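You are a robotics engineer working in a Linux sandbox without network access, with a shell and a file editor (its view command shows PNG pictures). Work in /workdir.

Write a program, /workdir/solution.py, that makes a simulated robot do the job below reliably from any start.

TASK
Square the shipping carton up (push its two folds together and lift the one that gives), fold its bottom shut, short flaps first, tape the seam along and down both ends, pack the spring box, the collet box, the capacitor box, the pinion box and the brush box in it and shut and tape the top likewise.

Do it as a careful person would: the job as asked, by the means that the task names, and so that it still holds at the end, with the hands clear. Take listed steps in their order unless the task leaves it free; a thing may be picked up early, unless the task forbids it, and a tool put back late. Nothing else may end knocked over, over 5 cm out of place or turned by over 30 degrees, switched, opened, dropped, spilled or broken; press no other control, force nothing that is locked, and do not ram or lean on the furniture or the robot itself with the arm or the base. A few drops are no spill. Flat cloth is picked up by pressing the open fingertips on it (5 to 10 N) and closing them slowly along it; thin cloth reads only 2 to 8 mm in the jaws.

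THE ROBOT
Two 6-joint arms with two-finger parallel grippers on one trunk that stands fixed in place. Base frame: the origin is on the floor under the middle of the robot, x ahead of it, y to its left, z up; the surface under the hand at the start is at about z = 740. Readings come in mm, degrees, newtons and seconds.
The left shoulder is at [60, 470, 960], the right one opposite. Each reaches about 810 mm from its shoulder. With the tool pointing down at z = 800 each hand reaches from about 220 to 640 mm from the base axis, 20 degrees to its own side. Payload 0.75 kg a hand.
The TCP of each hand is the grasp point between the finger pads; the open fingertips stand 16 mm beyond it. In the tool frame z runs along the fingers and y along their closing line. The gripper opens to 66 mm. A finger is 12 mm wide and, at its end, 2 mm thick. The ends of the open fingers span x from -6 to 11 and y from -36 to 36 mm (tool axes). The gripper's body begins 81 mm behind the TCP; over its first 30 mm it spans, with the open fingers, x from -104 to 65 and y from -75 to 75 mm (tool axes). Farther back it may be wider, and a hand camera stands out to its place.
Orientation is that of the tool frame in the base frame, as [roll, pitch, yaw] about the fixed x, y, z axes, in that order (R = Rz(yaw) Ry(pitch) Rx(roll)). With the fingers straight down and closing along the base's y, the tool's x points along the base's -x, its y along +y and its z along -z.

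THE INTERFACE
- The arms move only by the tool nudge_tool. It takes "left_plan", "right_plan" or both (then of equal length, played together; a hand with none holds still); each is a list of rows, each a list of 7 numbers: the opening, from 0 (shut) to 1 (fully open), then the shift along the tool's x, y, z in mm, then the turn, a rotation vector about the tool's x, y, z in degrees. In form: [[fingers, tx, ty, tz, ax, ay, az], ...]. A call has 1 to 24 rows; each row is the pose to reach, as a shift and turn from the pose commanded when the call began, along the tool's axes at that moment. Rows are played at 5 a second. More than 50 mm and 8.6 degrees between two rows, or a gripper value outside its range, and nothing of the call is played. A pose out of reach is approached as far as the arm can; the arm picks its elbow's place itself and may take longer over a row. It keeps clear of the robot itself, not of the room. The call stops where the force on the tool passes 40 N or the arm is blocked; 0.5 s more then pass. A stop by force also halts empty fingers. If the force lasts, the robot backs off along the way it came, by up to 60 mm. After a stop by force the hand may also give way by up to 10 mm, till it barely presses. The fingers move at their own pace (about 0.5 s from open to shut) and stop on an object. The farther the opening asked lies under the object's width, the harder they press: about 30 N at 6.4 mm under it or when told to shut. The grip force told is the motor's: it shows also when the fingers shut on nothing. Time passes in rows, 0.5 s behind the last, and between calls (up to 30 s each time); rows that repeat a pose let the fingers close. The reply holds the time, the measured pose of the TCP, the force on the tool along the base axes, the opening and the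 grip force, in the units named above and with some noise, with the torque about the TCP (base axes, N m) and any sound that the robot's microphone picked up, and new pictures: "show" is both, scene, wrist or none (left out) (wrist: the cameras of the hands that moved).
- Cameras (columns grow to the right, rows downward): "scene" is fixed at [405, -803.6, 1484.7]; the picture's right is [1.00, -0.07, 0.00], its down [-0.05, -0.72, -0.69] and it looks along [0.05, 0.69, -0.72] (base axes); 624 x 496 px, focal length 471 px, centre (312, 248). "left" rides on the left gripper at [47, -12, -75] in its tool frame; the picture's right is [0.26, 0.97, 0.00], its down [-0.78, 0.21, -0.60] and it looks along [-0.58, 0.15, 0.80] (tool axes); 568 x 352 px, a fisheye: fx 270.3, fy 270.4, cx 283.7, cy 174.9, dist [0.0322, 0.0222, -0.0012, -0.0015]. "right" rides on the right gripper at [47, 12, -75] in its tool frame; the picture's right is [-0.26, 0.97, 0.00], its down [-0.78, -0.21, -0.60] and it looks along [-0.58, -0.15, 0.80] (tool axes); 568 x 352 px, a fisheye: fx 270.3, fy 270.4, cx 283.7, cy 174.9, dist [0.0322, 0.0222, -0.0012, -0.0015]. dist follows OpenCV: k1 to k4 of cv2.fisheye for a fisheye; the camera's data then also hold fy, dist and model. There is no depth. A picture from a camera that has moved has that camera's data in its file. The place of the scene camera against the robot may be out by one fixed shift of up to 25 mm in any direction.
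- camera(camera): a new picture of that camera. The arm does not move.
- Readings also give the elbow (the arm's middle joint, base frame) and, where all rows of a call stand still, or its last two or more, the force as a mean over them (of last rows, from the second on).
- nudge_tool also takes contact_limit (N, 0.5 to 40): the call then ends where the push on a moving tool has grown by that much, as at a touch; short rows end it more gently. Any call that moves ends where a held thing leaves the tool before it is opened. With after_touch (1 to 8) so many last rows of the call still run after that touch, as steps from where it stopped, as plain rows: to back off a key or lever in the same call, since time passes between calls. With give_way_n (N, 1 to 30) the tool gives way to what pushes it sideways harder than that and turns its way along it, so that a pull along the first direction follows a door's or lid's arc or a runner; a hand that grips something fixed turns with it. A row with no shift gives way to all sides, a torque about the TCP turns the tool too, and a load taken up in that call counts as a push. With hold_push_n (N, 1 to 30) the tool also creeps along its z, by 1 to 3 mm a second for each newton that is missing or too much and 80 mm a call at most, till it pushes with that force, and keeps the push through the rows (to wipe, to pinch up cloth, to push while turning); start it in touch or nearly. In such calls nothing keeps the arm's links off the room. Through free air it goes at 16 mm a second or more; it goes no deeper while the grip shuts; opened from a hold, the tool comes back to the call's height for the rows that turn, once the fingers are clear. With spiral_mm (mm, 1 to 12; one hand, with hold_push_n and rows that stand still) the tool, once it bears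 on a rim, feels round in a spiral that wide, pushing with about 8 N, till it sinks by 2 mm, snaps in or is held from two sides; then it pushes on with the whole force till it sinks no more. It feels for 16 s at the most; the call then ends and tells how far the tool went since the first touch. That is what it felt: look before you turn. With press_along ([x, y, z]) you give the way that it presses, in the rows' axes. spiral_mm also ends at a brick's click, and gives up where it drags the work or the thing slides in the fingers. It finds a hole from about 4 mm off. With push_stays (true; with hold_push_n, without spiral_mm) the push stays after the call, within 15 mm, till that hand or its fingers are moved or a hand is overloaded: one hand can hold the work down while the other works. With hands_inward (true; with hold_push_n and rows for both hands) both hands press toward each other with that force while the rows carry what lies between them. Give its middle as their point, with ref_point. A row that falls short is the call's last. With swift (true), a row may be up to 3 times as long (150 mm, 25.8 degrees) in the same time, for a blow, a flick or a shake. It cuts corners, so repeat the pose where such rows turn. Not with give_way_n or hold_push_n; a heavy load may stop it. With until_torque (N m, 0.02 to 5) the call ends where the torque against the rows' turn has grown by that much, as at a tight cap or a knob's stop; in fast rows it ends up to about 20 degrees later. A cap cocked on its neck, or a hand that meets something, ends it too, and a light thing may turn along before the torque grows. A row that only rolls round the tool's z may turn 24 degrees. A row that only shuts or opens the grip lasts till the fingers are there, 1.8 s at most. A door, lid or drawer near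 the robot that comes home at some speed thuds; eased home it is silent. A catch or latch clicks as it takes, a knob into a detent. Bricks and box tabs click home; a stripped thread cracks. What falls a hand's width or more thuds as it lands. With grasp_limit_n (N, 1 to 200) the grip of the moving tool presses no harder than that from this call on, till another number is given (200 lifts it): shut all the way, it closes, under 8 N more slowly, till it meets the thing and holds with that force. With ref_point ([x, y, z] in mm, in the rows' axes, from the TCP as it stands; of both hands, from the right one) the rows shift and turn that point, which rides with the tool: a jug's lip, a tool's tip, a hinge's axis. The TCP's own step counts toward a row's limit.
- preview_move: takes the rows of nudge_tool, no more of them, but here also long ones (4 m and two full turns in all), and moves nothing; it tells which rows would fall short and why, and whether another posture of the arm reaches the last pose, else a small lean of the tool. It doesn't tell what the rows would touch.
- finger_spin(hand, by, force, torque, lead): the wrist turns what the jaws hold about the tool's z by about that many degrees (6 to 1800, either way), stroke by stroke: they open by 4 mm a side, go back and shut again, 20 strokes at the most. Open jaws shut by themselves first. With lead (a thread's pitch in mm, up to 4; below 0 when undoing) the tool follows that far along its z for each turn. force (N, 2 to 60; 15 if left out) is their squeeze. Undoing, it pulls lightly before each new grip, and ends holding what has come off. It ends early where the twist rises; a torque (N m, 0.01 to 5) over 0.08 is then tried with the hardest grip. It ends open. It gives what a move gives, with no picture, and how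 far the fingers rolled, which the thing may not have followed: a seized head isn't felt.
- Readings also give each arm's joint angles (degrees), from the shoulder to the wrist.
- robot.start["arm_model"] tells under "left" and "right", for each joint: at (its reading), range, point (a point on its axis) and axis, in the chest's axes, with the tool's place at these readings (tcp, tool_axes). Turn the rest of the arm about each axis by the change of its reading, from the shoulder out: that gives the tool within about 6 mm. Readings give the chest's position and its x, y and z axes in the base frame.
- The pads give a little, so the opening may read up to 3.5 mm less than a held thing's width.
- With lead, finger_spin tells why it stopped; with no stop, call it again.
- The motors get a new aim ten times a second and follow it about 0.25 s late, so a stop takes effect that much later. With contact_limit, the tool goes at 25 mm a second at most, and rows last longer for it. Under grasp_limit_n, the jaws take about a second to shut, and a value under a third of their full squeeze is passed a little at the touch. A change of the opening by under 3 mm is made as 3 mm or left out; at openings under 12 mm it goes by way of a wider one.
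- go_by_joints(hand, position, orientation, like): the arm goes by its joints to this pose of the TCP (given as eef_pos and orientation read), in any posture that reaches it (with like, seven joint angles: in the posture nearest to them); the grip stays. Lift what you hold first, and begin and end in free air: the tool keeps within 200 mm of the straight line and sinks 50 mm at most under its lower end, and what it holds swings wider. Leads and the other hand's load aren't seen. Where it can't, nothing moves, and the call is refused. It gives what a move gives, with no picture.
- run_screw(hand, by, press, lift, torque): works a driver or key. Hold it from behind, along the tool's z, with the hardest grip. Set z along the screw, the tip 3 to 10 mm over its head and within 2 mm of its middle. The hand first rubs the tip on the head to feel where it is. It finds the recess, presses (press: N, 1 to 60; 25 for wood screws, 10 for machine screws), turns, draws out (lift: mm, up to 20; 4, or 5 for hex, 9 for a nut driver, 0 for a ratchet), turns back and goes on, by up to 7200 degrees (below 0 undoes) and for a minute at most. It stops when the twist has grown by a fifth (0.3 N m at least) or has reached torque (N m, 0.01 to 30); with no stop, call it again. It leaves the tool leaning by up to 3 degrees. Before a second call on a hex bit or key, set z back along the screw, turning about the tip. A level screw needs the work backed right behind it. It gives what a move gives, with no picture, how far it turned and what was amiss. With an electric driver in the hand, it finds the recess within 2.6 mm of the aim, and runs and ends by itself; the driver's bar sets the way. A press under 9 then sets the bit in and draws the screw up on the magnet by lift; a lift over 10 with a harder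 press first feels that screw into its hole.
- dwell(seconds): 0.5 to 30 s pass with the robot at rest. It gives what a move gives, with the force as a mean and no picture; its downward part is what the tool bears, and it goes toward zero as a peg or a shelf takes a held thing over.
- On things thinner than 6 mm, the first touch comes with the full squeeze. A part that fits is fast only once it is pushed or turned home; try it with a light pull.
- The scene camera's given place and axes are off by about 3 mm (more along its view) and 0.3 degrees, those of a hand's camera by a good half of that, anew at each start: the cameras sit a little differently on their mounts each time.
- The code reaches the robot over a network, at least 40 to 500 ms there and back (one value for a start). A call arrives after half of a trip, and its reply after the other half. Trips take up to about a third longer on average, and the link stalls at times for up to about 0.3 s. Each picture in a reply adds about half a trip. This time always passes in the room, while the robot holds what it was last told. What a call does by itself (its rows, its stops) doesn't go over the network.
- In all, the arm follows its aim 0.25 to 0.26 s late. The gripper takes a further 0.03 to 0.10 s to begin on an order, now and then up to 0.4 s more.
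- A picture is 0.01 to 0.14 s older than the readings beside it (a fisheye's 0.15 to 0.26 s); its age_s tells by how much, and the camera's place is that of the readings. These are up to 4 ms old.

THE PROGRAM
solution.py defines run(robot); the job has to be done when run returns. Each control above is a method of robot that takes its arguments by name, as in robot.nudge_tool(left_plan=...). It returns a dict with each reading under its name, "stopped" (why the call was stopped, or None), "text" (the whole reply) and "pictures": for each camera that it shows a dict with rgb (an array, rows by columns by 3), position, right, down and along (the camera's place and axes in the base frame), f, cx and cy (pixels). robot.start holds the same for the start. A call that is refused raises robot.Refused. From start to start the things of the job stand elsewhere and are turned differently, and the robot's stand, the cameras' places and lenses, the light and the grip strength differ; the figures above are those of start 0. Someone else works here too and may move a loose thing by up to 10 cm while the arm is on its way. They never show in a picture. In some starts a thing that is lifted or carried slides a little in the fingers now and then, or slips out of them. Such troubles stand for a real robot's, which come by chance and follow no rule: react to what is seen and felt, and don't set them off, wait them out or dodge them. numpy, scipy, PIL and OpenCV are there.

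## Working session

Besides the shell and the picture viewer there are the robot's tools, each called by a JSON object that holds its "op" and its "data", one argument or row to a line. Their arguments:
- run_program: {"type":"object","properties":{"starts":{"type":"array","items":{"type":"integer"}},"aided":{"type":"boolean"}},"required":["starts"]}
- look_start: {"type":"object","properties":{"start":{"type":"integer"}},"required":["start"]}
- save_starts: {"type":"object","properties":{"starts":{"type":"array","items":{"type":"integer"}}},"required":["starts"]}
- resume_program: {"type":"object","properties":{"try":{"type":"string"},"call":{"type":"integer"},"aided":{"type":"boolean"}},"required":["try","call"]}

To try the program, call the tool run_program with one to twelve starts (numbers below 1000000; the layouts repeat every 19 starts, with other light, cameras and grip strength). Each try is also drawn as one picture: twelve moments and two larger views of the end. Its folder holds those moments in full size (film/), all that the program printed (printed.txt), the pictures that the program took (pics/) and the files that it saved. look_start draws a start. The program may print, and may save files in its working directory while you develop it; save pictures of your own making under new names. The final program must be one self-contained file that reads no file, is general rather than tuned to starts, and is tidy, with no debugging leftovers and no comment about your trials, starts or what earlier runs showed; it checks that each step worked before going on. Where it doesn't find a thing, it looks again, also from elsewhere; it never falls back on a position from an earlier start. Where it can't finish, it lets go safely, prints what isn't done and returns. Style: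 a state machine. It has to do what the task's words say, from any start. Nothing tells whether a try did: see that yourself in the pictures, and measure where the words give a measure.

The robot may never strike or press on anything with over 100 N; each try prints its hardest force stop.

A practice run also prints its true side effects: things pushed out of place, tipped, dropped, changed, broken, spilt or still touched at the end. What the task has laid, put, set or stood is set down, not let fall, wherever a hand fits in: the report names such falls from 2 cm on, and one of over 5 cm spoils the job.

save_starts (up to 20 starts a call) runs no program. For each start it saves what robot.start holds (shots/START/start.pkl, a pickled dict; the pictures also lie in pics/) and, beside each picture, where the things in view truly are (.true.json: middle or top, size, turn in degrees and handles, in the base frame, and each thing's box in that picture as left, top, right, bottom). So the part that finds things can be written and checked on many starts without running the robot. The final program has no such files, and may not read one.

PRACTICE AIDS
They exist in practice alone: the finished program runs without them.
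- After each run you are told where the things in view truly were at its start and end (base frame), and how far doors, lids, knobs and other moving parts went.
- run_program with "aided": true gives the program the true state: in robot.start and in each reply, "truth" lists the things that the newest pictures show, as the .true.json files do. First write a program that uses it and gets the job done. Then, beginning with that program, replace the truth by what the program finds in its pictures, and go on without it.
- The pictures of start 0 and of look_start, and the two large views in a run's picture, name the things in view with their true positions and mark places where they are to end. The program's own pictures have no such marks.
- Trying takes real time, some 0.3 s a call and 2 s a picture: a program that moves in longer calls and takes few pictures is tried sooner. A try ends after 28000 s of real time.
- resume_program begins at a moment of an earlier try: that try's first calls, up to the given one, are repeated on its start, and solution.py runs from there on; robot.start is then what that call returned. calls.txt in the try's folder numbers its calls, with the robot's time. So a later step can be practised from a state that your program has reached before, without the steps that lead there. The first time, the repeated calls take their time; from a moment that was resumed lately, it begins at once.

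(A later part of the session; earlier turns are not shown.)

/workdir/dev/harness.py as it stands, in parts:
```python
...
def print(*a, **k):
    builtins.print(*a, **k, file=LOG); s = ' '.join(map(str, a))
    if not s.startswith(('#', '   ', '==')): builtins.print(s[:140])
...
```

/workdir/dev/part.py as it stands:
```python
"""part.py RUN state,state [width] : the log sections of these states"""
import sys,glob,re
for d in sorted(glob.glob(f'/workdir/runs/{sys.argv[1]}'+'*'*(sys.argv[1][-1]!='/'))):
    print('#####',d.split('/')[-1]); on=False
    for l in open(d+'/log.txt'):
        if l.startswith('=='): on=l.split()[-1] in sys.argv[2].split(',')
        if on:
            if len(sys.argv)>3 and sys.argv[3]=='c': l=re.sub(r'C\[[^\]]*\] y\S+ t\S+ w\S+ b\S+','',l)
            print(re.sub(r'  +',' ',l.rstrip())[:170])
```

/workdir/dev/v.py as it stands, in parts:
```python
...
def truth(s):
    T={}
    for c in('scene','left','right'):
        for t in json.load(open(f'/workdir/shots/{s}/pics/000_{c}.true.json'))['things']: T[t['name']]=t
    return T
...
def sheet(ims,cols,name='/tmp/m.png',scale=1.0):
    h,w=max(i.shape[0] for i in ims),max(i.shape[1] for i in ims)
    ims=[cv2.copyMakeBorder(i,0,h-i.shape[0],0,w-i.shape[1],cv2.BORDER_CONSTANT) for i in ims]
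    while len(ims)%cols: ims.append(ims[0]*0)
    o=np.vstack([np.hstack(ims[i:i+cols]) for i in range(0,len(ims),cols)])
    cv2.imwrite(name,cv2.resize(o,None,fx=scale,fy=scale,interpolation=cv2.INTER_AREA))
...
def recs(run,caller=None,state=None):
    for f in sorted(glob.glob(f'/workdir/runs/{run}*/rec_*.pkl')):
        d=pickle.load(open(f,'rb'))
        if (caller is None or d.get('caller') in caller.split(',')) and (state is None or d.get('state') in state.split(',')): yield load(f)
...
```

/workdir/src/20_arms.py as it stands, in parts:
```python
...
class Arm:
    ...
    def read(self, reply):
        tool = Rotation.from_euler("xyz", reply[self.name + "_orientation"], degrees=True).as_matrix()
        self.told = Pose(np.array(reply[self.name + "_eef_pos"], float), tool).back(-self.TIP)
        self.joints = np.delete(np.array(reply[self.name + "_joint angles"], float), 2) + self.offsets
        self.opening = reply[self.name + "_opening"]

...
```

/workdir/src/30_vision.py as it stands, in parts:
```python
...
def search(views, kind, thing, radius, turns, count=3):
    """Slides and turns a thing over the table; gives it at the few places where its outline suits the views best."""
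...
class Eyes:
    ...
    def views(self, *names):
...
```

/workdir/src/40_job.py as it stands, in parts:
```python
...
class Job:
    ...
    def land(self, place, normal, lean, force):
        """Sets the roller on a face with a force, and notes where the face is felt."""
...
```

View /tmp/m.png

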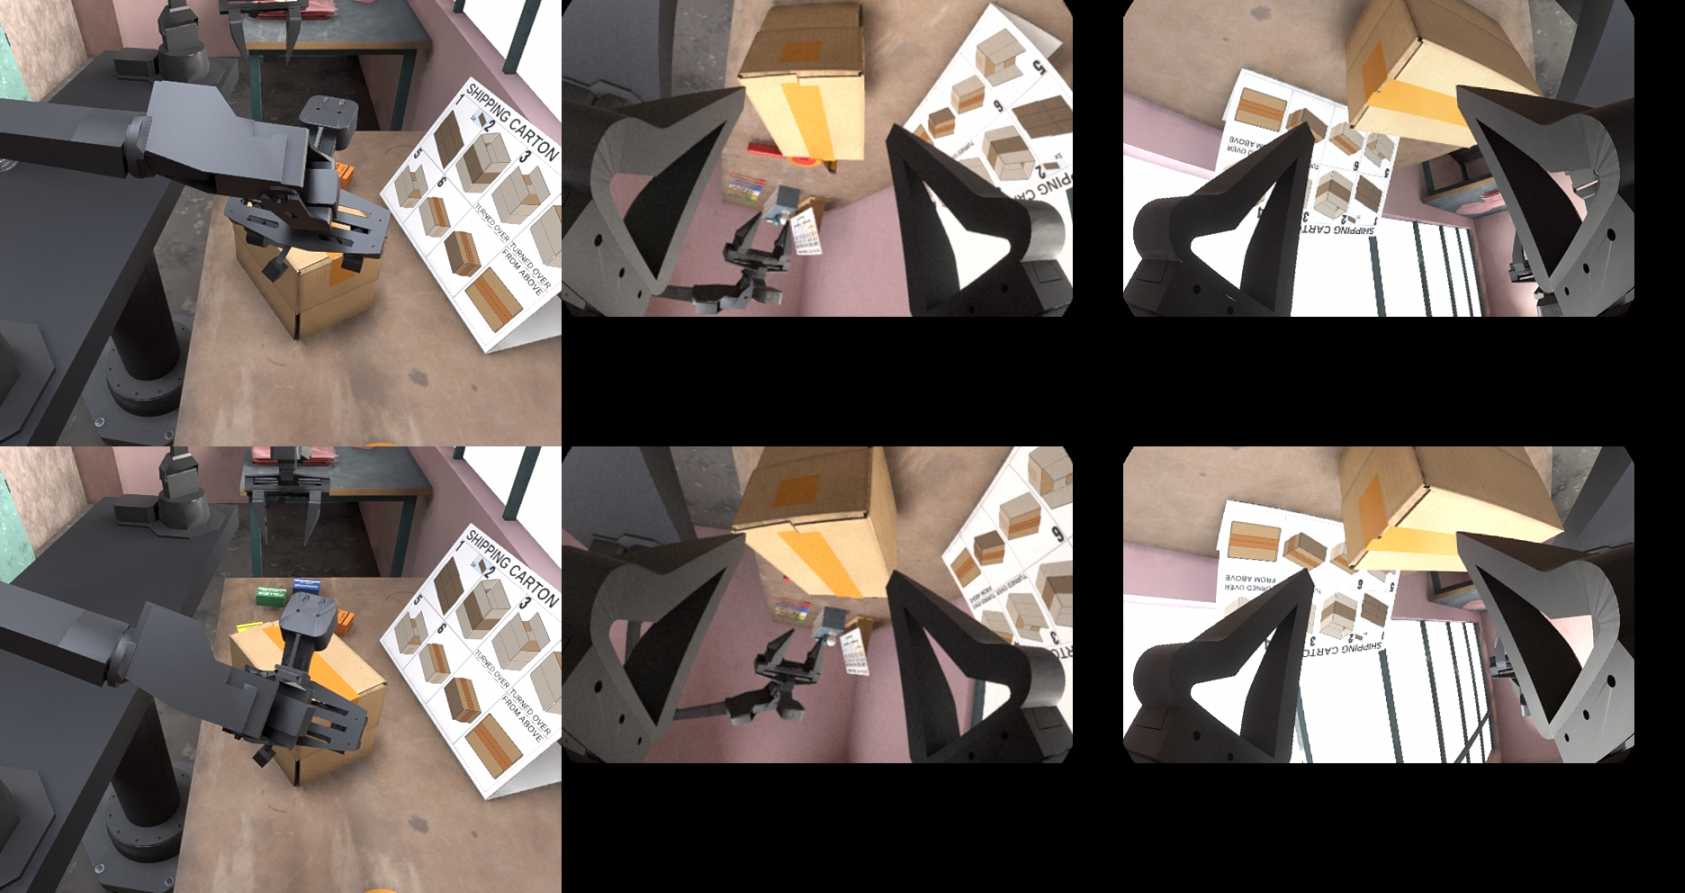

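```bash
cd /workdir; cat runs/136_start2126/printed.txt | cut -c1-200 | tail -20; python dev/part.py 136_start2126 tape 2>&1 | cut -c1-220 | tail -50; sed -n '/    def tape(/,/^    def put_gun/p' src/40_job.py
```

```text
check_tape: the tape is not whole
check_tape: the tape is not whole
check_tape: the tape is not whole
check_tape: the tape is not whole
check_tape: the tape is not whole
Giving up at 'take_gun': the bottom is not shut and taped; the spring box is not packed; the collet box is not packed; the capacitor box is 
end r=1163 cpu=40
#571 near l[0 0 8]o0 r[ 0 -2 -1]o22 roller[24 6 14] lean12 hold[-48 -19 -11] s35
#572 ('land', 0) l[0 0 8]o0 r[-1 -3 0]o22 roller[25 4 12] lean12 hold[-48 -19 -11] s35 rip
#572 ('pressed', array([ 0., 0., -2.])) l[0 0 8]o0 r[-1 -3 0]o22 roller[25 4 12] lean12 hold[-48 -19 -11] s35
#573 rolled l[0 0 8]o0 r[-1 -2 0]o22 C[ 463 -151 864] y-51 t0 w88 b90/90/90/90 roller[-16 6 11] lean12 hold[-49 -19 -11] s35 rip
#574 rolled l[0 1 8]o0 r[-1 -2 -1]o22 roller[-53 6 11] lean12 hold[-49 -20 -10] s35 rip
#575 rolled l[0 0 8]o0 r[ 0 -2 -1]o22 roller[-91 7 11] lean12 hold[-48 -20 -10] s35 rip
#576 overrun l[1 1 7]o0 r[ 10 -12 -1]o22 roller[-92 4 11] lean14 hold[-48 -20 -10] s36
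#581 near l[3 3 8]o0 r[ 1 2 -4]o22 roller[-126 -5 -20] lean56 hold[-50 -20 -7] s39
#582 ('land', -12) l[3 2 7]o0 r[ 7 -5 -3]o23 roller[-126 -3 -33] lean50 hold[-51 -19 -7] s37 snap, rip
#583 ('land', -4) l[3 2 7]o0 r[ 0 0 -1]o23 roller[-126 -7 -33] lean49 hold[-51 -19 -8] s39
#584 ('land', -1) l[3 2 7]o0 r[-2 1 0]o24 roller[-126 -8 -33] lean49 hold[-51 -18 -8] s39
#584 ('pressed', array([16., 0., -2.])) l[3 2 7]o0 r[-2 1 0]o24 roller[-126 -8 -33] lean49 hold[-51 -18 -8] s39
#585 rolled l[3 2 8]o0 r[-2 0 2]o24 roller[-125 -7 -52] lean49 hold[-50 -18 -9] s39 rip
#586 overrun l[3 2 8]o0 r[-2 0 1]o24 roller[-125 -8 -57] lean49 hold[-51 -18 -8] s39
#588 cut l[3 2 8]o0 r[ 1 -1 7]o23 roller[-222 21 69] lean22 hold[-52 -21 -9] s39 snap
== #636 t=1493 r=997 tape
 held_gun 0.82 hold[-49. -17. -9.] s36 roller error [ 2.6 -0.9 2.8]
 locate 0.92 d[ 0 -1 0] y0 w1 b0/-0/0/-0 C[ 463 -151 864] y-51 t0 w88 b90/90/90/90
#651 held l[-5 0 5]o66 r[0 3 3]o22 C[ 465 -155 864] y-51 t0 w88 b90/90/90/90 roller[153 0 77] lean9 hold[-46 -18 -12] s35
 refine 0.89 d[1 0 0] y0 w1 b0/-0/0/-0 C[ 465 -155 864] y-51 t0 w88 b90/90/90/90
#655 near l[-5 0 5]o66 r[-1 -1 0]o22 roller[131 3 -47] lean9 hold[-46 -17 -12] s35
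#656 ('land', -15) l[-5 0 5]o66 r[-6 7 -2]o22 roller[126 3 -49] lean11 hold[-46 -18 -11] s35 rip
#657 ('land', -6) l[-5 0 5]o66 r[-2 1 -1]o23 roller[127 2 -48] lean13 hold[-47 -19 -12] s35
#658 ('land', 0) l[-5 0 5]o66 r[ 0 -3 0]o23 roller[125 -1 -48] lean14 hold[-47 -18 -12] s36
#658 ('pressed', array([-21., 0., 0.])) l[-5 0 5]o66 r[ 0 -3 0]o23 roller[125 -1 -48] lean14 hold[-47 -18 -12] s36
#659 rolled l[-5 0 5]o66 r[-1 -3 -2]o23 roller[127 0 -18] lean14 hold[-47 -19 -12] s35 rip
#660 overrun l[-5 0 5]o66 r[-19 29 3]o22 roller[61 10 11] lean5 hold[-47 -17 -12] s35 rip
#665 near l[-5 0 5]o66 r[0 0 0]o22 roller[97 7 17] lean13 hold[-47 -18 -12] s35 rip
#666 ('land', -2) l[-5 0 5]o66 r[-3 0 -2]o22 roller[95 5 12] lean13 hold[-47 -18 -12] s34
#666 ('pressed', array([ 0., 0., -2.])) l[-5 0 5]o66 r[-3 0 -2]o22 roller[95 5 12] lean13 hold[-47 -18 -12] s34
#667 rolled l[-5 0 5]o66 r[-2 0 0]o22 roller[67 4 11] lean13 hold[-47 -18 -12] s35 rip
#668 rolled l[-5 0 5]o66 r[-3 -1 0]o22 roller[37 2 11] lean13 hold[-47 -18 -11] s35 rip
#669 rolled l[-5 0 5]o66 r[-4 -1 0]o22 roller[ 8 2 11] lean13 hold[-47 -19 -11] s35 rip
#670 overrun l[-5 0 5]o66 r[-4 -1 0]o22 roller[ 6 4 12] lean13 hold[-47 -19 -11] s35
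#672 held l[-1 1 8]o0 r[-2 2 1]o22 C[ 465 -153 864] y-51 t0 w88 b90/90/90/90 roller[ 7 6 32] lean13 hold[-48 -19 -11] s35
#674 near l[-1 1 8]o0 r[0 0 0]o22 roller[24 6 14] lean12 hold[-48 -19 -12] s35
#675 ('land', 0) l[-1 1 7]o0 r[ 0 -3 0]o22 roller[26 5 12] lean13 hold[-47 -19 -12] s35 rip
#675 ('pressed', array([ 0., 0., -2.])) l[-1 1 7]o0 r[ 0 -3 0]o22 roller[26 5 12] lean13 hold[-47 -19 -12] s35
#676 rolled l[-1 1 7]o0 r[-2 -1 0]o22 roller[-15 4 12] lean13 hold[-47 -19 -11] s35 rip
#677 rolled l[0 1 7]o0 r[-1 -1 -1]o22 roller[-54 4 11] lean12 hold[-47 -19 -10] s35 rip
#678 rolled l[0 1 7]o0 r[ 0 -2 -1]o22 roller[-90 6 12] lean13 hold[-46 -20 -10] s35 rip
#679 overrun l[1 2 7]o0 r[ 10 -11 -1]o22 roller[-92 6 11] lean14 hold[-47 -20 -10] s35
#685 near l[2 3 8]o0 r[ 0 2 -2]o22 roller[-127 -7 -19] lean55 hold[-49 -19 -7] s39
#686 ('land', -13) l[2 3 8]o0 r[ 9 -5 -1]o23 roller[-126 -4 -30] lean51 hold[-49 -19 -7] s38 snap, rip
#687 ('land', -3) l[2 3 8]o0 r[1 0 1]o23 roller[-125 -9 -32] lean50 hold[-50 -19 -9] s39
#688 ('land', 0) l[2 3 8]o0 r[-2 2 1]o23 roller[-125 -9 -32] lean49 hold[-50 -19 -9] s39
#688 ('pressed', array([16., 0., -2.])) l[2 3 8]o0 r[-2 2 1]o23 roller[-125 -9 -32] lean49 hold[-50 -19 -9] s39
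#689 rolled l[2 3 8]o0 r[-2 1 0]o24 roller[-125 -10 -53] lean49 hold[-50 -18 -8] s40 rip
#690 overrun l[2 3 8]o0 r[-2 1 -2]o24 roller[-126 -11 -59] lean49 hold[-49 -19 -9] s39
#692 cut l[2 3 8]o0 r[1 1 5]o23 roller[-225 20 68] lean22 hold[-50 -22 -9] s39 snap
    def tape(self):
        """Rolls one strip up the far end, along the seam and down the near end, while the left hand holds the flaps."""
        rig, left, right, lid = self.rig, self.left, self.right, self.carton.lid
        end, self.seam_shift = Carton.LENGTH / 2 + Carton.BOARD, np.zeros(3)
        way = [self.roller(*goal) for goal in (([end + 40, 0, 75], 8), ([end + 30, 0, -55], 8), ([0, 0, 12], 12),
                                               ([-end, 0, 12], 12), ([-end - 30, 0, -55], 55))]
        rig.begin(right, {0: [goal.pose for goal in way]})
        self.peer(left, lid.at([-210, -10, 165]), right.pose.at(right.contact / 2))
        hold, share = self.eyes.held_gun(self.eyes.views("scene", "left"), self.gun_hold, self.carton.blocks())
        if share >= self.eyes.FAINT - 0.1:
            self.hold_gun(hold)
        if self.gun_hold.angle_to(Gun.grip(34)) > 16:
            self.put_gun()
            raise Setback("the tape gun has not tipped against the hand")
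        press = leaning(lid.at([-65, 0, 0]), lid.R @ heading(150), 45)
        edges = [self.carton.flap(flap).at([0, 0, Carton.FLAP]) for flap in (Carton.LEFT, Carton.RIGHT)]
        astride = press + (lid.local(edges)[:, 1].mean() - 5) * lid.R[:, 1]
        rig.begin(left, {0: [astride + 95 * Z, press]}, 1.0)
        self.confirm(left)
        self.expect(self.carton.bent(range(4), 90.0))
        self.fresh_tape = True
        rig.move({left: astride + 62 * Z}, step=12)
        rig.settle([left])
        self.hold_lid([Goal(astride + 35 * Z, push=-7 * Z), press], 20)
        shut, share = self.eyes.refine(self.eyes.views("scene"), "carton", self.guesses[0], self.covers())
        if share >= self.eyes.FAINT:
            self.carton = self.carton.moved(shut.pose)
            self.expect(shut)
        self.stroke([end, 0, -49], [end, 0, -18], X, 8, overrun=24)
        rig.move({right: self.roller([end + 25, 0, 32], 10)}, step=12)
        self.stroke([end - 20, 3, 0], [5, 4, 0], Z, 12)
        aside = leaning(self.carton.lid.at([-10, 56, 0]), lid.R @ heading(135), 45)
        self.hold_lid([press + 25 * Z, Goal(aside + 25 * Z, 0.0), aside], 20)
        self.stroke([20, 4, 0], [18 - end, 5, 0], Z, 12, overrun=20)
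        rig.move({right: self.roller([-end - 38, 0, 32], 55)}, step=12, sweep=4)
        self.stroke([-end, 0, -18], [-end, 0, -38], -X, 55, overrun=5)
        self.seam_shift = np.zeros(3)
        rig.move({right: [self.roller([-end - 50, 0, 25], 50), self.roller([-end - 90, 0, 70], 30)]}, step=12)
        self.note("cut")
        rig.move({left: aside + 100 * Z})
        self.done()

    def put_gun(self):
```

```bash
cd /workdir; cat > /tmp/a.py <<'E'
exec(open('/workdir/dev/v.py').read())
R=list(recs('136_start2126',caller='check_tape'))
ims=[]
for r in R[:2]:
    v=r.views[1]; ims.append(cv2.resize(np.ascontiguousarray(v.rgb[:200,160:400,::-1]),None,fx=3,fy=3,interpolation=cv2.INTER_CUBIC))
    v=r.views[2]; ims.append(cv2.resize(np.ascontiguousarray(v.rgb[:200,220:460,::-1]),None,fx=3,fy=3,interpolation=cv2.INTER_CUBIC))
sheet(ims,2,scale=1)
print([ (k,v) for t in R[0].truth if 'carton' in t['name'] or 'tape' in t['name'] for k,v in t.items() if k!='box'] if isinstance(R[0].truth,list) else {k:v for k,v in R[0].truth.items() if 'carton' in k or 'tape' in k})
E
python /tmp/a.py | cut -c1-2500
```

```text
{'shipping carton': {'name': 'shipping carton', 'centre': [399.0, -188.0, 864.0], 'size': [220.0, 96.0, 4.0], 'yaw': -51.0, 'tilt': 90, 'foot_top_z': [816.0, 912.0]}, 'shipping carton inside': {'name': 'shipping carton inside', 'top': [459.0, -139.0, 906.0], 'size': [208.0, 138.0], 'yaw': -51.0}, 'shipping carton right bottom flap': {'name': 'shipping carton right bottom flap', 'centre': [509.0, -198.0, 908.0], 'handles': [[472.0, -188.0, 908.0]], 'moves': 'turns', 'axis': [-0.8, -0.6, 0.0], 'pivot': [531.0, -229.0, 908.0], 'now': 90.0, 'shut_open': [90.0, 0.0]}, 'shipping carton right wall': {'name': 'shipping carton right wall', 'centre': [532.0, -228.0, 864.0],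 'moves': 'turns', 'axis': [0.0, 0.0, 1.0], 'pivot': [470.0, -272.0, 864.0], 'now': 87.5, 'shut_open': [90.0, 0.0]}, 'shipping carton front bottom flap': {'name': 'shipping carton front bottom flap', 'centre': [429.0, -164.0, 912.0], 'handles': [[429.0, -117.0, 912.0]], 'moves': 'turns', 'axis': [-0.63, 0.77, 0.0], 'pivot': [399.0, -188.0, 912.0], 'now': 90.2, 'shut_open': [90.0, 0.0]}, 'shipping carton left bottom flap': {'name': 'shipping carton left bottom flap', 'centre': [413.0, -86.0, 908.0], 'handles': [[450.0, -95.0, 908.0]], 'moves': 'turns', 'axis': [0.8, 0.6, 0.0], 'pivot': [390.0, -55.0, 908.0], 'now': 90.0, 'shut_open': [90.0, 0.0]}, 'shipping carton left wall': {'name': 'shipping carton left wall', 'centre': [390.0, -55.0, 864.0], 'moves': 'turns', 'axis': [0.0, 0.0, 1.0], 'pivot': [451.0, -12.0, 864.0], 'now': 87.5, 'shut_open': [90.0, 0.0]}, 'shipping carton back bottom flap': {'name': 'shipping carton back bottom flap', 'centre': [493.0, -120.0, 912.0], 'handles': [[492.0, -166.0, 912.0]], 'moves': 'turns', 'axis': [0.63, -0.77, 0.0], 'pivot': [522.0, -96.0, 912.0], 'now': 90.3, 'shut_open': [90.0, 0.0]}, 'shipping carton right top flap': {'name': 'shipping carton right top flap', 'centre': [531.0, -229.0, 782.0], 'handles': [[531.0, -229.0, 752.0]], 'moves': 'turns', 'axis': [0.8, 0.6, 0.0], 'pivot': [531.0, -229.0, 820.0], 'now': -0.0, 'shut_open': [90.0, 0.0]}, 'shipping carton back wall': {'name': 'shipping carton back wall', 'centre': [522.0, -96.0, 864.0], 'moves': 'turns', 'axis': [0.0, 0.0, 1.0], 'pivot': [590.0, -182.0, 864.0], 'now': 92.5, 'shut_open': [90.0, 0.0]}, 'shipping carton front top flap': {'name': 'shipping carton front top flap', 'centre': [399.0, -188.0, 778.0], 'handles': [[399.0, -188.0, 748.0]], 'moves': 'turns', 'axis': [0.63,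 -0.77, 0.0], 'pivot': [399.
```

View /tmp/m.png

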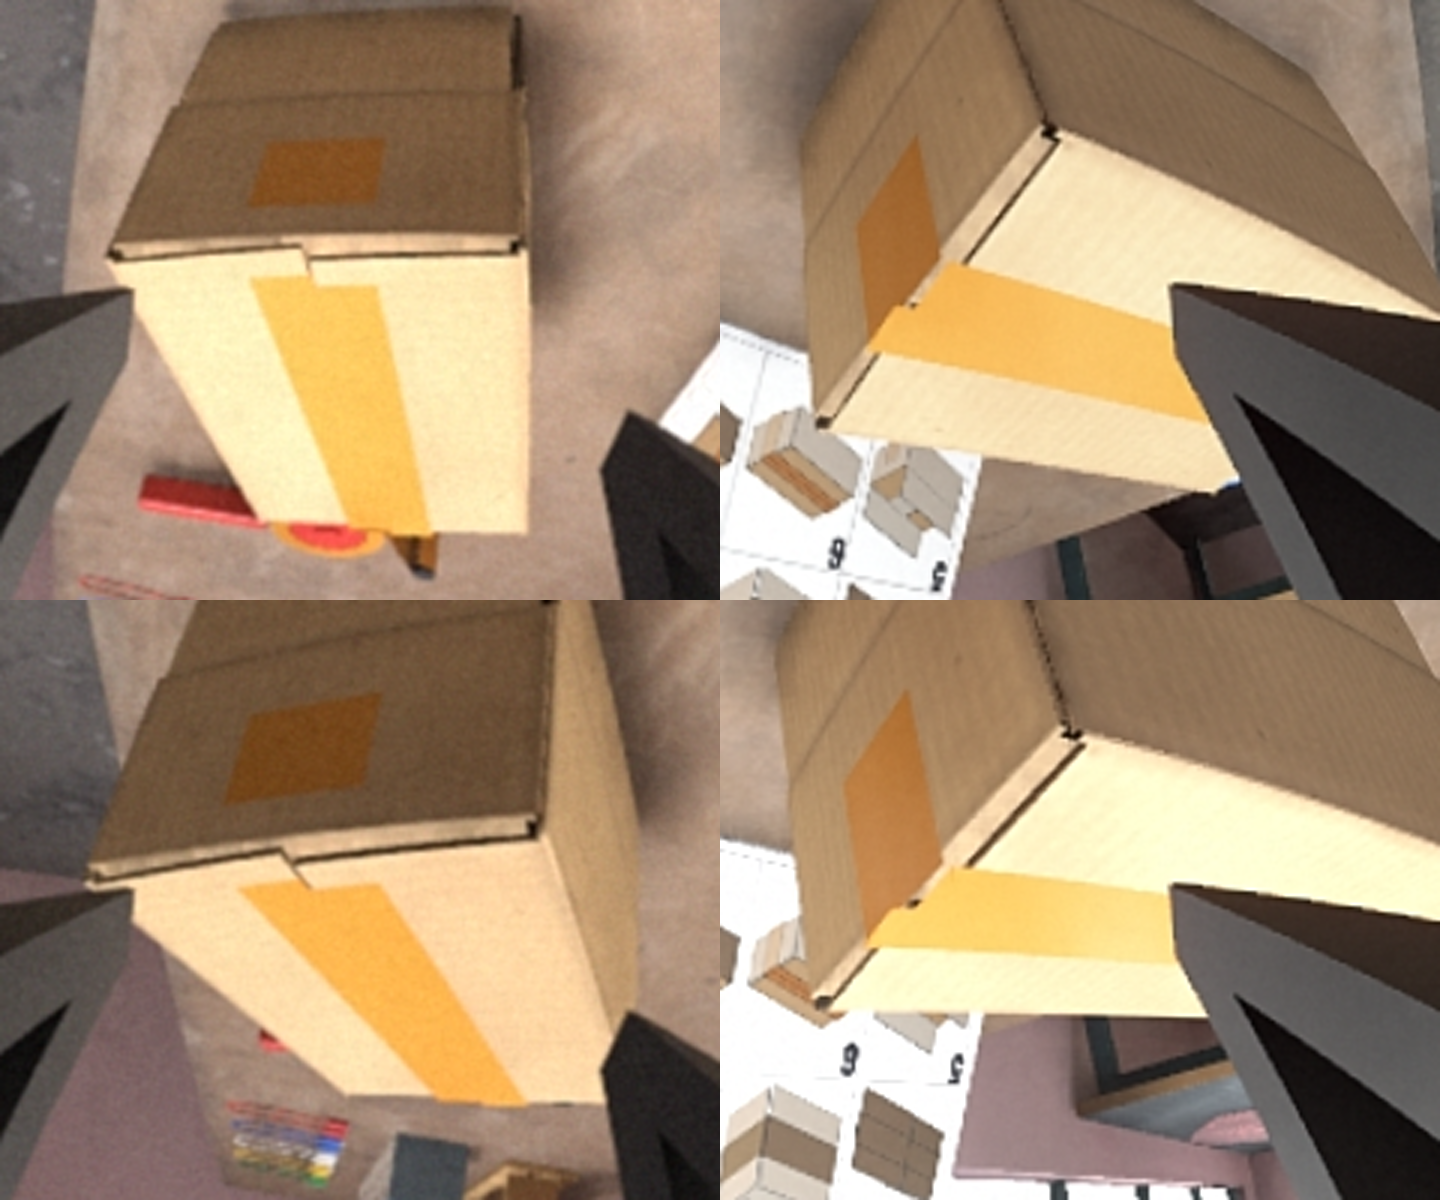

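```bash
cd /workdir; sed -n '/    def roller(/,/^    def tape(/p' src/40_job.py; cat dev/tapes.py; sed -n '/^class Gun/,/^class Handle/p' src/15_things.py
```

```text
    def roller(self, place, lean, push=NO_PUSH):
        """The goal that brings the gun's roller to a place in the lid's frame."""
        lid = self.carton.lid
        attitude = lid.R @ axes(-Y, X * sin(lean) - Z * cos(lean))
        gun = Pose(lid.at(place + self.seam_shift) - attitude @ Gun.ROLLER, attitude)
        return Goal(gun @ self.gun_hold, 0.0, lid.R @ push)

    def land(self, place, normal, lean, force):
        """Sets the roller on a face with a force, and notes where the face is felt."""
        rig, arm = self.rig, self.right
        rig.move({arm: self.roller(place + 20 * normal, lean)}, step=12)
        rig.settle([arm])
        rig.move({arm: self.roller(place + 3 * normal, lean)}, step=5)
        self.note("near")
        for _ in range(4):
            rig.move({arm: self.roller(place, lean, -force * normal)}, step=5)
            short = (arm.pose.at(arm.contact) - arm.target.at(arm.contact)) @ self.carton.lid.R @ normal
            self.seam_shift += short * normal
            self.note(("land", round(short)))
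            if abs(self.seam_shift @ normal) > 36:
                raise Setback("the roller does not meet the carton")
            if abs(short) < 2.5:
                return

    def stroke(self, start, end, normal, lean, overrun=0):
        """Rolls tape on between two places on a face; where the tape is not heard to run, it tries beside that."""
        rig, arm = self.rig, self.right
        places = np.linspace(start, end, int(norm(np.subtract(end, start)) / 40) + 2) + Gun.ROLLER_RADIUS * normal
        onward, done, middle = unit(places[1] - places[0]), 0, self.seam_shift[1]
        self.seam_shift[0] = 0
        for aside, force in ((0, 7), (0, 9), (14, 8), (-14, 8)):
            self.seam_shift[1], done = middle + aside, max(done - 1, 0)
            self.land(places[done], normal, lean, force)
            self.note(("pressed", self.seam_shift.round()))
            for place in places[done + 1:]:
                rips = rig.rips
                rig.move({arm: self.roller(place, lean, onward - force * normal)}, step=5)
                self.note("rolled")
                if rig.rips == rips:
                    break
                done += 1
            else:
                place = place + overrun * onward
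                rig.move({arm: self.roller(place, lean, onward - force * normal)}, step=5)
                self.note("overrun")
            rig.move({arm: self.roller(place + 20 * normal, lean)}, step=8)
            if done == len(places) - 1:
                return
        raise Setback("the tape does not take")

    def hold_lid(self, way, force):
        """Presses the long flaps flat with the left hand."""
        self.rig.move({self.left: way[:-1] + [Goal(way[-1], push=-force * Z)]}, step=9)
        self.note("held")
        if abs(self.left.pose.p[2] - way[-1].p[2] - 5) > 15:
            raise Setback("the flaps do not lie flat under the hand")

    def tape(self):
"""one line per taping: true roller at each 'near', felt shift"""
import sys,re,glob
for f in sorted(g for a in sys.argv[1:] for g in glob.glob(f'/workdir/runs/{a}*/log.txt')):
    T=open(f).read()
    for m in re.finditer(r'== #(\d+) t=\d+ r=\d+ tape\n(.*?)(?=== #|\Z)',T,re.S):
        b=m.group(2); out=[]
        e=re.search(r'held_gun (\S+) .*roller error \[(.*?)\]',b)
        for l in b.splitlines():
            r=re.search(r'roller\[(.*?)\]',l)
            if not r: continue
            v=' '.join(r.group(1).split())
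            if ' near ' in l: out.append(f'[{v}]')
            elif "'pressed'" in l: out[-1]+='f'+','.join(re.findall(r'-?\d+',re.search(r'array\(\[(.*?)\]',l).group(1).replace('.',''))[0:3:2])
            elif ' overrun ' in l and len(out)>=4: out[-1]+=f'→[{v}]'
        w=re.search(r'tape_is_whole (\w+)',T[m.end():]); s=re.search(r'^tape: (.*)',b,re.M)
        print(f.split('/')[-2][:3]+':'+f.split('start')[1].split('/')[0],m.group(1),e and e.group(1)+' e['+' '.join(str(round(float(x))) for x in e.group(2).split())+']',*out,s.group(1)[-14:] if s else '', w and w.group(1))
class Gun(namedtuple("Gun", "pose")):
    """The tape gun, in a frame whose x runs from the handle to the roller and whose z is along the roller."""

    ON_SIDE, WEIGHT = 29.0, 5.0
    ROLLER, ROLLER_RADIUS = np.array([141.5, -50.5, 0]), 12.0
    BALLS = np.array([[42, 8, 0, 58], [130, -45, 0, 32], [-40, -17, 0, 25], [-130, -17, 0, 25]], float)

    def moved(self, pose):
        return self._replace(pose=pose)

    def blocks(self):
        """The coloured parts: the handle, and the roll as eight slices."""
        roll = [Block(self.pose @ upright([37, 11, 2], 22.5 * i), np.array([51.0, 10.1, 24])) for i in range(8)]
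        return [Block(self.pose @ upright([-89.5, -15.5, 1], 0), np.array([64.0, 10, 18]))] + roll

    @staticmethod
    def grip(slope):
        """The hand's pose in the gun's frame."""
        return Pose(np.array([-50.0, -17, -10]), axes(X * cos(slope) - Z * sin(slope), X))

    def bulk(self):
        return self.blocks()[:1] + [Block(self.pose @ upright([60, 0, 0], 0), np.array([94.0, 63, 29]))]


class Handle(Gun):
```

```bash
cd /workdir; cat > /tmp/b.py <<'E'
import glob,re,sys
for d in sorted(glob.glob('/workdir/runs/1[1-3][0-9]_start*')):
    try: L=open(d+'/log.txt').read().splitlines()
    except: continue
    out=[]
    for i,l in enumerate(L):
        m=re.search(r'near .*roller\[ *(-1\d\d) +(-?\d+) +(-?\d+)\] lean(\d+)',l)
        if m and int(m[1])<-110:
            seg=L[i:i+7]
            j=[k for k in range(i-1,max(i-6,0),-1) if 'overrun' in L[k]]
            o=re.search(r'roller\[([^\]]*)\]',L[j[0]])[1] if j else ''
            nxt=re.search(r'roller\[([^\]]*)\] lean(\d+)',L[i+1])
            snap=[k for k,s in enumerate(seg) if 'snap' in s and ' cut ' not in s]
            out.append(f"over[{' '.join(o.split())}] near[{m[1]} {m[2]} {m[3]}]{m[4]} land[{' '.join(nxt[1].split()) if nxt else ''}]{nxt[2] if nxt else ''} {'SNAP'+str(snap) if snap else ''}")
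    if out: print(d.split('/')[-1][:3]+d[-5:],' | '.join(out[:2]))
E
python /tmp/b.py | tail -42
```

```text
122t2023 over[-125 -8 1] near[-127 -7 -24]56 land[-127 0 -33]51  | over[-128 -10 0] near[-130 -9 -24]56 land[-125 -4 -32]51 SNAP[4]
122t2024 over[-125 -2 2] near[-126 0 -17]55 land[-125 4 -26]50  | over[-125 0 4] near[-130 0 -17]55 land[-126 7 -26]51 SNAP[5]
122t2025 over[-117 -4 6] near[-126 -5 -17]55 land[-125 -4 -27]51  | over[-106 -2 11] near[-125 -4 -19]56 land[-125 0 -29]51 SNAP[5]
122t2026 over[-122 -6 0] near[-125 -3 -17]58 land[-126 -3 -24]54  | over[-126 -5 0] near[-127 -3 -19]58 land[-126 -2 -25]54 SNAP[6]
122t2027 over[-124 -8 0] near[-129 -9 -22]56 land[-126 -4 -29]52  | over[-127 -2 1] near[-130 -2 -22]56 land[-126 2 -28]53 SNAP[5]
122t2028 over[-108 -1 11] near[-126 -1 -17]55 land[-126 -1 -27]51  | over[-120 -5 4] near[-126 -3 -18]55 land[-126 1 -25]51 SNAP[6]
122t2029 over[-104 2 11] near[-126 0 -14]56 land[-127 0 -24]51  | over[-108 4 11] near[-126 2 -16]56 land[-125 6 -26]52 SNAP[5]
122t2030 over[-124 -6 3] near[-127 6 -24]55 land[-127 16 -35]50  | over[-122 -3 2] near[-126 -6 -17]56 land[-124 -2 -21]53 SNAP[6]
123t2031 over[-122 -3 3] near[-127 2 -21]55 land[-126 10 -32]50  | over[-123 -3 1] near[-126 0 -21]55 land[-126 1 -30]50 SNAP[4]
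123t2032 over[-103 4 10] near[-127 2 -15]54 land[-126 8 -26]50  | over[-120 -9 5] near[-133 -9 -19]57 land[-124 -7 -20]55 SNAP[5]
123t2033 over[-122 -9 5] near[-126 -3 -23]55 land[-127 1 -33]49  | over[-127 -12 0] near[-132 -8 -20]56 land[-125 0 -29]52 SNAP[5]
123t2034 over[-122 -11 3] near[-125 -7 -14]56 land[-126 -4 -25]51  | over[-120 -6 5] near[-126 -2 -16]55 land[-125 1 -25]51 SNAP[5]
123t2035 over[-122 -4 2] near[-126 -1 -16]56 land[-125 5 -27]52  | over[-122 -7 2] near[-125 -5 -20]57 land[-125 -2 -26]53 SNAP[5]
123t2036 over[-121 -13 2] near[-127 -8 -20]55 land[-125 -10 -34]50  | over[-125 -11 -3] near[-130 -7 -21]55 land[-125 -2 -30]51 SNAP[6]
123t2037 over[-109 -2 11] near[-127 -5 -19]56 land[-128 -1 -32]50 
123t2038 over[-105 0 12] near[-128 -2 -17]55 land[-126 -1 -25]52  | over[-108 1 11] near[-124 -3 -16]56 land[-126 0 -24]51 SNAP[6]
123t2039 over[-118 -9 4] near[-129 0 -27]56 land[-126 -5 -29]54  | over[-121 -6 2] near[-132 6 -23]56 land[-125 4 -24]54 
123t2040 over[-122 -5 2] near[-127 -4 -19]54 land[-126 1 -29]50  | over[-123 -3 2] near[-124 -1 -21]56 land[-125 4 -30]51 SNAP[4]
123t2041 over[-94 -2 11] near[-125 -12 -19]56 land[-127 -8 -31]51  | over[-121 -3 3] near[-125 1 -22]56 land[-126 7 -31]51 SNAP[4]
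123t2042 over[-120 -13 3] near[-127 -10 -22]56 land[-126 -7 -30]51 
130t2037 over[-121 -4 4] near[-127 -2 -20]55 land[-125 1 -29]51  | over[-108 -3 11] near[-125 -7 -20]56 land[-124 -2 -28]52 SNAP[5]
130t2043 over[-120 -5 6] near[-127 -3 -18]54 land[-125 2 -29]50  | over[-121 -8 3] near[-128 -4 -22]54 land[-127 3 -31]50 SNAP[4]
130t2044 over[-104 -1 11] near[-127 -3 -16]56 land[-126 1 -23]52  | over[-105 2 10] near[-125 -1 -18]57 land[-125 3 -25]53 SNAP[6]
130t2046 over[-121 -6 3] near[-127 -3 -15]56 land[-126 1 -25]51  | over[-122 2 3] near[-126 3 -16]57 land[-127 6 -28]52 SNAP[5]
130t2047 over[-106 3 11] near[-127 -5 -19]54 land[-126 2 -29]50  | over[-120 -2 6] near[-125 1 -17]57 land[-125 6 -25]52 SNAP[6]
130t2048 over[-108 -6 10] near[-127 -10 -17]55 land[-127 -5 -31]50  | over[-109 -5 11] near[-125 -9 -18]56 land[-127 -2 -30]51 SNAP[5]
130t2049 over[-109 -3 10] near[-126 -6 -16]56 land[-126 0 -25]51  | over[-120 -1 4] near[-126 0 -19]56 land[-126 5 -28]52 SNAP[5]
130t2050 over[-124 -3 1] near[-126 1 -17]55 land[-126 5 -27]50  | over[-120 -4 3] near[-125 -2 -20]55 land[-125 4 -30]51 SNAP[4]
130t2051 over[-110 -6 10] near[-127 -9 -19]55 land[-126 -2 -30]51  | over[-125 -5 1] near[-132 -8 -22]56 land[-125 -5 -30]51 SNAP[4]
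130t2052 over[-109 -2 10] near[-127 -1 -14]55 land[-127 0 -24]50  | over[-122 -5 3] near[-126 2 -14]56 land[-125 4 -25]51 
130t2053 over[-121 -6 3] near[-127 -4 -19]55 land[-125 1 -29]50  | over[-124 -9 4] near[-127 -8 -20]55 land[-124 -2 -30]51 SNAP[4]
136t2045 over[-103 -6 11] near[-126 -7 -19]56 land[-126 -3 -27]52  | over[-109 4 10] near[-126 4 -18]57 land[-125 6 -21]54 SNAP[6]
136t2126 over[-91 3 11] near[-125 -3 -20]56 land[-128 4 -34]50 SNAP[1] | over[-96 4 11] near[-127 -2 -21]56 land[-124 3 -32]51 SNAP[1]
136t2130 over[-127 -17 -4] near[-130 -11 -19]56 land[-126 -3 -30]52  | over[-124 -14 -1] near[-127 -7 -18]57 land[-124 0 -29]52 SNAP[4]
136t2135 over[-121 0 3] near[-127 2 -19]55 land[-127 5 -29]51  | over[-123 -1 1] near[-126 1 -18]56 land[-126 5 -28]51 SNAP[5]
136t2140 over[-109 -1 11] near[-127 -2 -17]57 land[-126 -2 -27]52  | over[-124 1 1] near[-128 2 -18]57 land[-127 5 -25]53 SNAP[6]
136t2148 over[-121 -5 3] near[-126 -3 -19]54 land[-125 1 -27]50  | over[-125 -4 2] near[-128 -3 -17]55 land[-126 2 -23]52 SNAP[6]
136t2149 over[-124 -1 -2] near[-127 4 -21]56 land[-126 7 -29]52  | over[-126 -9 -2] near[-129 -2 -20]57 land[-125 -1 -25]54 SNAP[6]
136t2159 over[-111 -5 10] near[-126 -8 -18]56 land[-127 -1 -27]52  | over[-121 0 2] near[-126 4 -18]56 land[-127 6 -29]51 SNAP[5]
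136t2160 over[-121 -6 3] near[-129 -5 -13]57 land[-126 -4 -19]54  | over[-124 3 -1] near[-129 6 -15]56 land[-125 9 -22]53 SNAP[6]
136t2167 over[-108 -1 11] near[-125 -4 -17]54 land[-126 3 -26]49  | over[-121 4 4] near[-126 7 -19]55 land[-125 9 -27]51 SNAP[5]
136t2171 over[-93 0 11] near[-125 -12 -20]56 land[-125 -7 -32]51  | over[-128 -5 -1] near[-135 -2 -18]56 land[-125 0 -22]54 SNAP[6]
```

```bash
cd /workdir; d=runs/136_start2126; grep -n "^#57[4-7] " $d/plays.txt | cut -c1-420; sed -n 574,578p $d/calls.txt | cut -c1-400; ls $d | head; grep -h "roller\[-9[0-9] .*" runs/136_start2171/log.txt runs/123_start2041/log.txt | cut -c1-150
```

```text
574 1346.2 s nudge_tool
575 1348.8 s nudge_tool
576 1350.6 s nudge_tool
577 1352.2 s nudge_tool
578 1356.2 s nudge_tool
calls.txt
ck_0000_survey.pkl
ck_0038_seek.pkl
ck_0046_clear.pkl
ck_0063_clear.pkl
ck_0083_slide.pkl
ck_0093_inspect.pkl
ck_0098_open_up.pkl
ck_0114_inspect.pkl
ck_0119_place.pkl
#327 rolled l[1 2 4]o0 r[-1 -1  0]o22  roller[-90   0  11] lean13 hold[-47 -19  -9] s34 rip
#328 overrun l[2 2 4]o0 r[  8 -11   0]o22  roller[-93   0  11] lean14 hold[-46 -19  -9] s34 rip
#264 rolled l[1 2 6]o0 r[-2 -1  0]o22  roller[-94  -3  11] lean12 hold[-43 -17  -6] s33 rip, rip
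#265 overrun l[2 3 6]o0 r[  9 -12   0]o22  roller[-94  -2  11] lean14 hold[-43 -17  -6] s34
#774 rolled l[1 2 5]o0 r[ 0 -1  0]o22  roller[-91   5  11] lean12 hold[-48 -17  -3] s32 rip
```

```bash
cd /workdir; sed -n '/^class Rig/,$p' src/20_arms.py
```

```text
class Rig:
    """Moves both arms."""

    READY = np.array([5, -25, 105, 0, 85, 0.0])

    def __init__(self, robot):
        self.robot = robot
        self.left, self.right = self.arms = Arm("left", robot.start), Arm("right", robot.start)
        self.obstacles = lambda: []
        self.rips = 0

    def call(self, control, **arguments):
        reply = getattr(self.robot, control)(**arguments)
        if "left_eef_pos" in reply:
            for arm in self.arms:
                arm.read(reply)
        self.rips += sum(line.count("rip") for line in reply["text"].splitlines() if line.startswith("heard"))
        return reply

    def halt(self, reason):
        for arm in self.arms:
            arm.rest()
        raise Blocked(reason)

    def wait(self, seconds):
        self.call("dwell", seconds=seconds)

    def play(self, tracks, **options):
        """Runs tracks {arm: [(joints, grip, push), ...]} of equal length."""
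        rows = {arm: [] for arm in tracks}
        for knots in zip(*tracks.values()):
            steps = {}
            for arm, (joints, grip, push) in zip(tracks, knots):
                arm.drift = np.clip(arm.drift + (joints - arm.aim) / 0.2, -1, 1)
                arm.aim, arm.grip, arm.push = joints, min(grip, 1.0), push
                steps[arm] = (rows[arm][-1][0] if rows[arm] else arm.sent), arm.command(joints, push)
            parts = max(int(max(norm(a.back(Arm.TIP).p - b.back(Arm.TIP).p) / 46, a.angle_to(b) / 8.3)) + 1
                        for a, b in steps.values())
            for arm, (a, b) in steps.items():
                rows[arm] += [(a.toward(b, (i + 1) / parts), arm.grip) for i in range(parts)]
        count = len(next(iter(rows.values())))
        chunk = -(-count // -(-count // 24))
        for first in range(0, count, chunk):
            plans = {}
            for arm in tracks:
                origin = arm.sent.back(Arm.TIP)
                part = rows[arm][first:first + chunk]
                plans[arm.name + "_plan"] = [[float(v) for v in (grip, *origin.local(pose.back(Arm.TIP).p),
                                                                 *to_vector(origin.R.T @ pose.R))] for pose, grip in part]
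                arm.sent = part[-1][0]
            reply = self.call("nudge_tool", **plans, **options)
            if reply["stopped"] or "would meet" in reply["text"].replace("would meet the robot's body", ""):
                self.halt(reply["stopped"] or "the arms would meet")
            if "out of reach" in reply["text"]:
                for arm in tracks:
                    arm.synced = False

    def move(self, ways, step=25.0, sweep=6.0, **options):
        """Takes hands along straight lines through {arm: goal or goals}, `step` mm and `sweep` degrees a row."""
        ways = {arm: [g if isinstance(g, Goal) else Goal(g) for g in (way if isinstance(way, list) else [way])]
                for arm, way in ways.items()}
        legs = max(len(way) for way in ways.values())
        last = {arm: Goal(arm.target, arm.grip, arm.push) for arm in ways}
        tracks = {arm: [] for arm in ways}
        for leg in range(legs):
            goals = {arm: way[min(leg, len(way) - 1)] for arm, way in ways.items()}
            goals = {arm: Goal(arm.within_reach(g.pose), last[arm].grip if g.grip is None else g.grip, g.push)
                     for arm, g in goals.items()}
            count = max(int(max(norm(g.pose.p - last[arm].pose.p) / step, g.pose.angle_to(last[arm].pose) / sweep,
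                                norm(g.push - last[arm].push) / 4)) + 1 for arm, g in goals.items())
            shares = list(np.arange(1, count + 1) / count)
            if leg == legs - 1:
                shares[-1:] = [1 - 0.4 / count, 1 - 0.1 / count, 1]
            for arm, goal in goals.items():
                for share in shares:
                    joints = arm.solve(last[arm].pose.toward(goal.pose, share))
                    if np.abs(joints - (tracks[arm][-1][0] if tracks[arm] else arm.aim)).max() > 100:
                        raise Unreachable(f"the {arm.name} wrist would have to flip")
                    tracks[arm].append((joints, goal.grip, last[arm].push + share * (goal.push - last[arm].push)))
            last = goals
        self.play(tracks, **options)

    def insist(self, stages, most):
        """Takes hands through stages {arm: goal}; a hand that falls behind pushes up to `most` harder than its goal says."""
        extra = dict.fromkeys(stages[0], 0.0)
        for goals in stages:
            for _ in range(3):
                harder = {arm: goal._replace(push=goal.push + extra[arm] * unit(goal.push)) for arm, goal in goals.items()}
                self.move(harder, step=8)
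                lags = {arm: (arm.target.p - arm.pose.p) @ unit(goal.push) for arm, goal in goals.items()}
                self.note(np.array(list(extra.values())))
                extra = {arm: np.clip(extra[arm] + 0.2 * lag, -2, most) for arm, lag in lags.items()}
                if max(lags.values()) < 6:
                    break

    def jaws(self, grips, rows=4, **options):
        self.play({arm: [(arm.aim, grip, arm.push)] * rows for arm, grip in grips.items()}, **options)

    def settle(self, arms, tolerance=2.0, rounds=3):
        """Makes up for what the joints' friction has left of the way; for hands in free air."""
        for _ in range(rounds):
            astray = [arm for arm in arms if norm(arm.pose.p - arm.target.p) > tolerance]
            if not astray:
                return
            for arm in astray:
                levers = np.array([arm.torques(arm.aim, arm.pose.p, force)[:3] for force in np.eye(3)]) * np.radians(1000)
                miss = arm.target.p - arm.pose.p
                error = np.r_[np.linalg.solve(levers.T @ levers + 0.3 * np.eye(3), levers.T @ miss), 0, 0, 0]
                error[np.abs(error) < 0.05] = 0
                onward = error * arm.drift > 0.5 * np.abs(error)
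                arm.trim = np.clip(arm.trim + np.where(onward, error, 0.3 * error), -1.5, 1.5)
                arm.drift = np.where(error != 0, np.sign(error), arm.drift)
            self.play({arm: [(arm.aim, arm.grip, arm.push)] * 2 for arm in astray})

    def sync(self, arm, joints):
        """Goes to nearby joint angles by an absolute order, after which the commanded pose is known again."""
        arm.drift, arm.trim = np.sign(joints - arm.aim), np.zeros(6)
        pose = arm.command(joints, NO_PUSH)
        try:
            reply = self.call("go_by_joints", hand=arm.name, position=pose.back(Arm.TIP).p.tolist(),
                              orientation=Rotation.from_matrix(pose.R).as_euler("xyz", degrees=True).tolist(),
                              like=np.insert(joints - arm.offsets, 2, 0).tolist())
        except self.robot.Refused:
            return
        if reply["stopped"]:
            self.halt(reply["stopped"])
        arm.sent, arm.aim, arm.push, arm.synced = pose, joints, NO_PUSH, True

    def clearance(self, arm, joints, blocks):
        """How far the arm keeps from the table, the other arm and each block."""
        balls = arm.balls(joints)
        other = self.arms[arm is self.left]
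        theirs = other.balls(other.aim)
        gaps = [balls[:, 2] - TABLE - 45 - balls[:, 3],
                (np.linalg.norm(balls[:, None, :3] - theirs[:, :3], axis=2) - theirs[:, 3]).min(1) - balls[:, 3]]
        gaps += [gap(block, balls[:, :3]) - balls[:, 3] for block in blocks + [arm.BENCH]]
        return np.array([values.min() for values in gaps])

    def route(self, arm, joints):
        """Joint angles to pass on the way to `joints` so as to keep clear of everything."""
        def raised(q, height):
            pose = arm.forward(q) + height * Z
            try:
                return [arm.solve(pose)] if height else []
            except Unreachable:
                return []

        def worst(stops):
            samples = [a + (b - a) * share for a, b in zip(stops, stops[1:])
                       for share in np.linspace(0, 1, int(np.abs(b - a).max() / 6) + 2)]
            return min((self.clearance(arm, q, blocks) - enough).min() for q in samples)

        blocks = self.obstacles()
        enough = np.minimum(np.minimum(self.clearance(arm, arm.aim, blocks), self.clearance(arm, joints, blocks)) - 3, 25)
        best, most = None, -np.inf
        for middle, height in itertools.product(([], [self.READY]), (0, 60, 130, 220)):
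            stops = [arm.aim] + raised(arm.aim, height) + middle + raised(joints, height) + [joints]
            room = worst(stops)
            if room > most:
                best, most = stops, room
            if room >= 0:
                break
        return best

    def travel(self, arm, goal, grip=None, pace=7.0):
        """Takes a hand through free air to a pose or to joint angles."""
        joints = arm.solve(goal) if isinstance(goal, Pose) else goal
        stops = self.route(arm, joints)
        arm.trim = np.zeros(6)
        for a, b in zip(stops, stops[1:]):
            count = int(1.5 * (np.abs(b - a) * [1.8, 1.8, 1.6, 0.8, 1, 0.7]).max() / pace) + 2
            shares = (1 - cos(np.arange(1, count + 1) * 180 / count)) / 2
            self.play({arm: [(a + (b - a) * share, arm.grip if grip is None else grip, NO_PUSH) for share in shares]})
        if not arm.synced or np.abs(arm.joints - joints).max() > 8 or norm(arm.pose.p - arm.target.p) > 18:
            self.sync(arm, joints)
        if np.abs(arm.joints - joints).max() > 8:
            self.halt(f"the {arm.name} arm did not get there")

    def begin(self, arm, ways, grip=None, avoid=(), enough=25):
        """Takes a hand to the start of the easiest of {choice: poses}, earlier ones winning ties; gives the choice."""
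        rated = {choice: arm.ease(poses, avoid) for choice, poses in ways.items()}
        choice = max(rated, key=lambda c: min(rated[c], enough))
        if rated[choice] < -8:
            raise Unreachable(f"the {arm.name} arm finds no way to do that there")
        self.travel(arm, ways[choice][0], grip)
        return choice
```

```bash
cd /workdir; d=runs/136_start2126; grep -n "576" $d/plays.txt | head -3 | cut -c1-300; python - <<'E'
L=open('/workdir/runs/136_start2126/plays.txt').read().splitlines()
import re
i=[k for k,l in enumerate(L) if re.match(r'\D{0,3}57[5-7]\b',l)]
for k in range(i[0],i[-1]+2): print(L[k][:400])
E
```

```text
138:(197, 'fold_long', 'left', True, False, [48.438, 47.22, 51.806, 48.454, 38.307, -8.533], [1.0, 1.0, 1.0, 1.0, -1.0, -0.864], [-0.017, 0.101, 0.285, 0.0, 0.0, 0.0], [-4.4, -4.043, -6.636], [48.523, 47.754, 52.05, 48.501, 38.857, -8.49], [51.576, 47.385, 52.737, 48.805, 39.106, -8.818])
140:(198, 'fold_long', 'left', True, False, [49.411, 47.868, 52.874, 49.493, 36.457, -9.63], [1.0, 1.0, 1.0, 1.0, -1.0, -1.0], [-0.017, 0.101, 0.285, 0.0, 0.0, 0.0], [-2.605, -2.394, -6.654], [50.723, 48.554, 53.35, 49.601, 37.057, -9.79], [51.384, 48.036, 53.809, 49.576, 37.005, -9.96])
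172:(238, 'tape', 'right', True, True, [21.253, 10.709, 82.199, 6.576, 50.008, -23.791], [1.0, -1.0, 1.0, 1.0, -1.0, -1.0], [0.0, 0.0, 0.0, 0.0, 0.0, 0.0], [0.0, 0.0, 0.0], [21.335, 10.961, 81.722, 6.593, 49.887, -24.085], [21.553, 8.28, 81.555, 6.778, 49.126, -24.317])
(575, 'tape', 'right', True, True, [57.93, 12.204, 69.092, -22.044, 66.888, 17.354], [1.0, 1.0, -1.0, -1.0, 1.0, 1.0], [-0.08, -0.244, 0.582, 0.0, 0.0, 0.0], [-0.631, 0.776, -7.0], [57.835, 11.861, 69.722, -22.107, 66.687, 17.615], [58.499, 11.632, 68.868, -21.989, 66.981, 17.827])
(576, 'tape', 'right', True, True, [60.481, 13.725, 66.926, -23.297, 68.454, 19.597], [1.0, 1.0, -1.0, -1.0, 1.0, 1.0], [-0.08, -0.244, 0.582, 0.0, 0.0, 0.0], [-0.631, 0.776, -7.0], [59.135, 13.761, 67.022, -23.907, 69.087, 19.215], [61.049, 13.136, 66.7, -23.249, 68.539, 20.071])
(577, 'tape', 'right', True, True, [60.481, 14.661, 61.671, -22.697, 72.43, 17.807], [1.0, 1.0, -1.0, 1.0, 1.0, -1.0], [-0.08, -0.244, 0.582, 0.0, 0.0, 0.0], [0.0, 0.0, 0.0], [60.635, 14.561, 61.622, -22.707, 72.787, 17.615], [60.7, 13.278, 60.792, -23.345, 72.073, 17.244])
(578, 'tape', 'right', True, True, [87.149, 49.31, 28.441, -64.608, 95.095, 14.168], [1.0, 1.0, -1.0, -1.0, 1.0, -1.0], [-0.08, -0.244, 0.582, 0.0, 0.0, 0.0], [0.0, 0.0, 0.0], [87.035, 49.361, 27.522, -65.307, 95.587, 13.415], [87.369, 47.594, 27.766, -66.774, 95.114, 13.307])
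```

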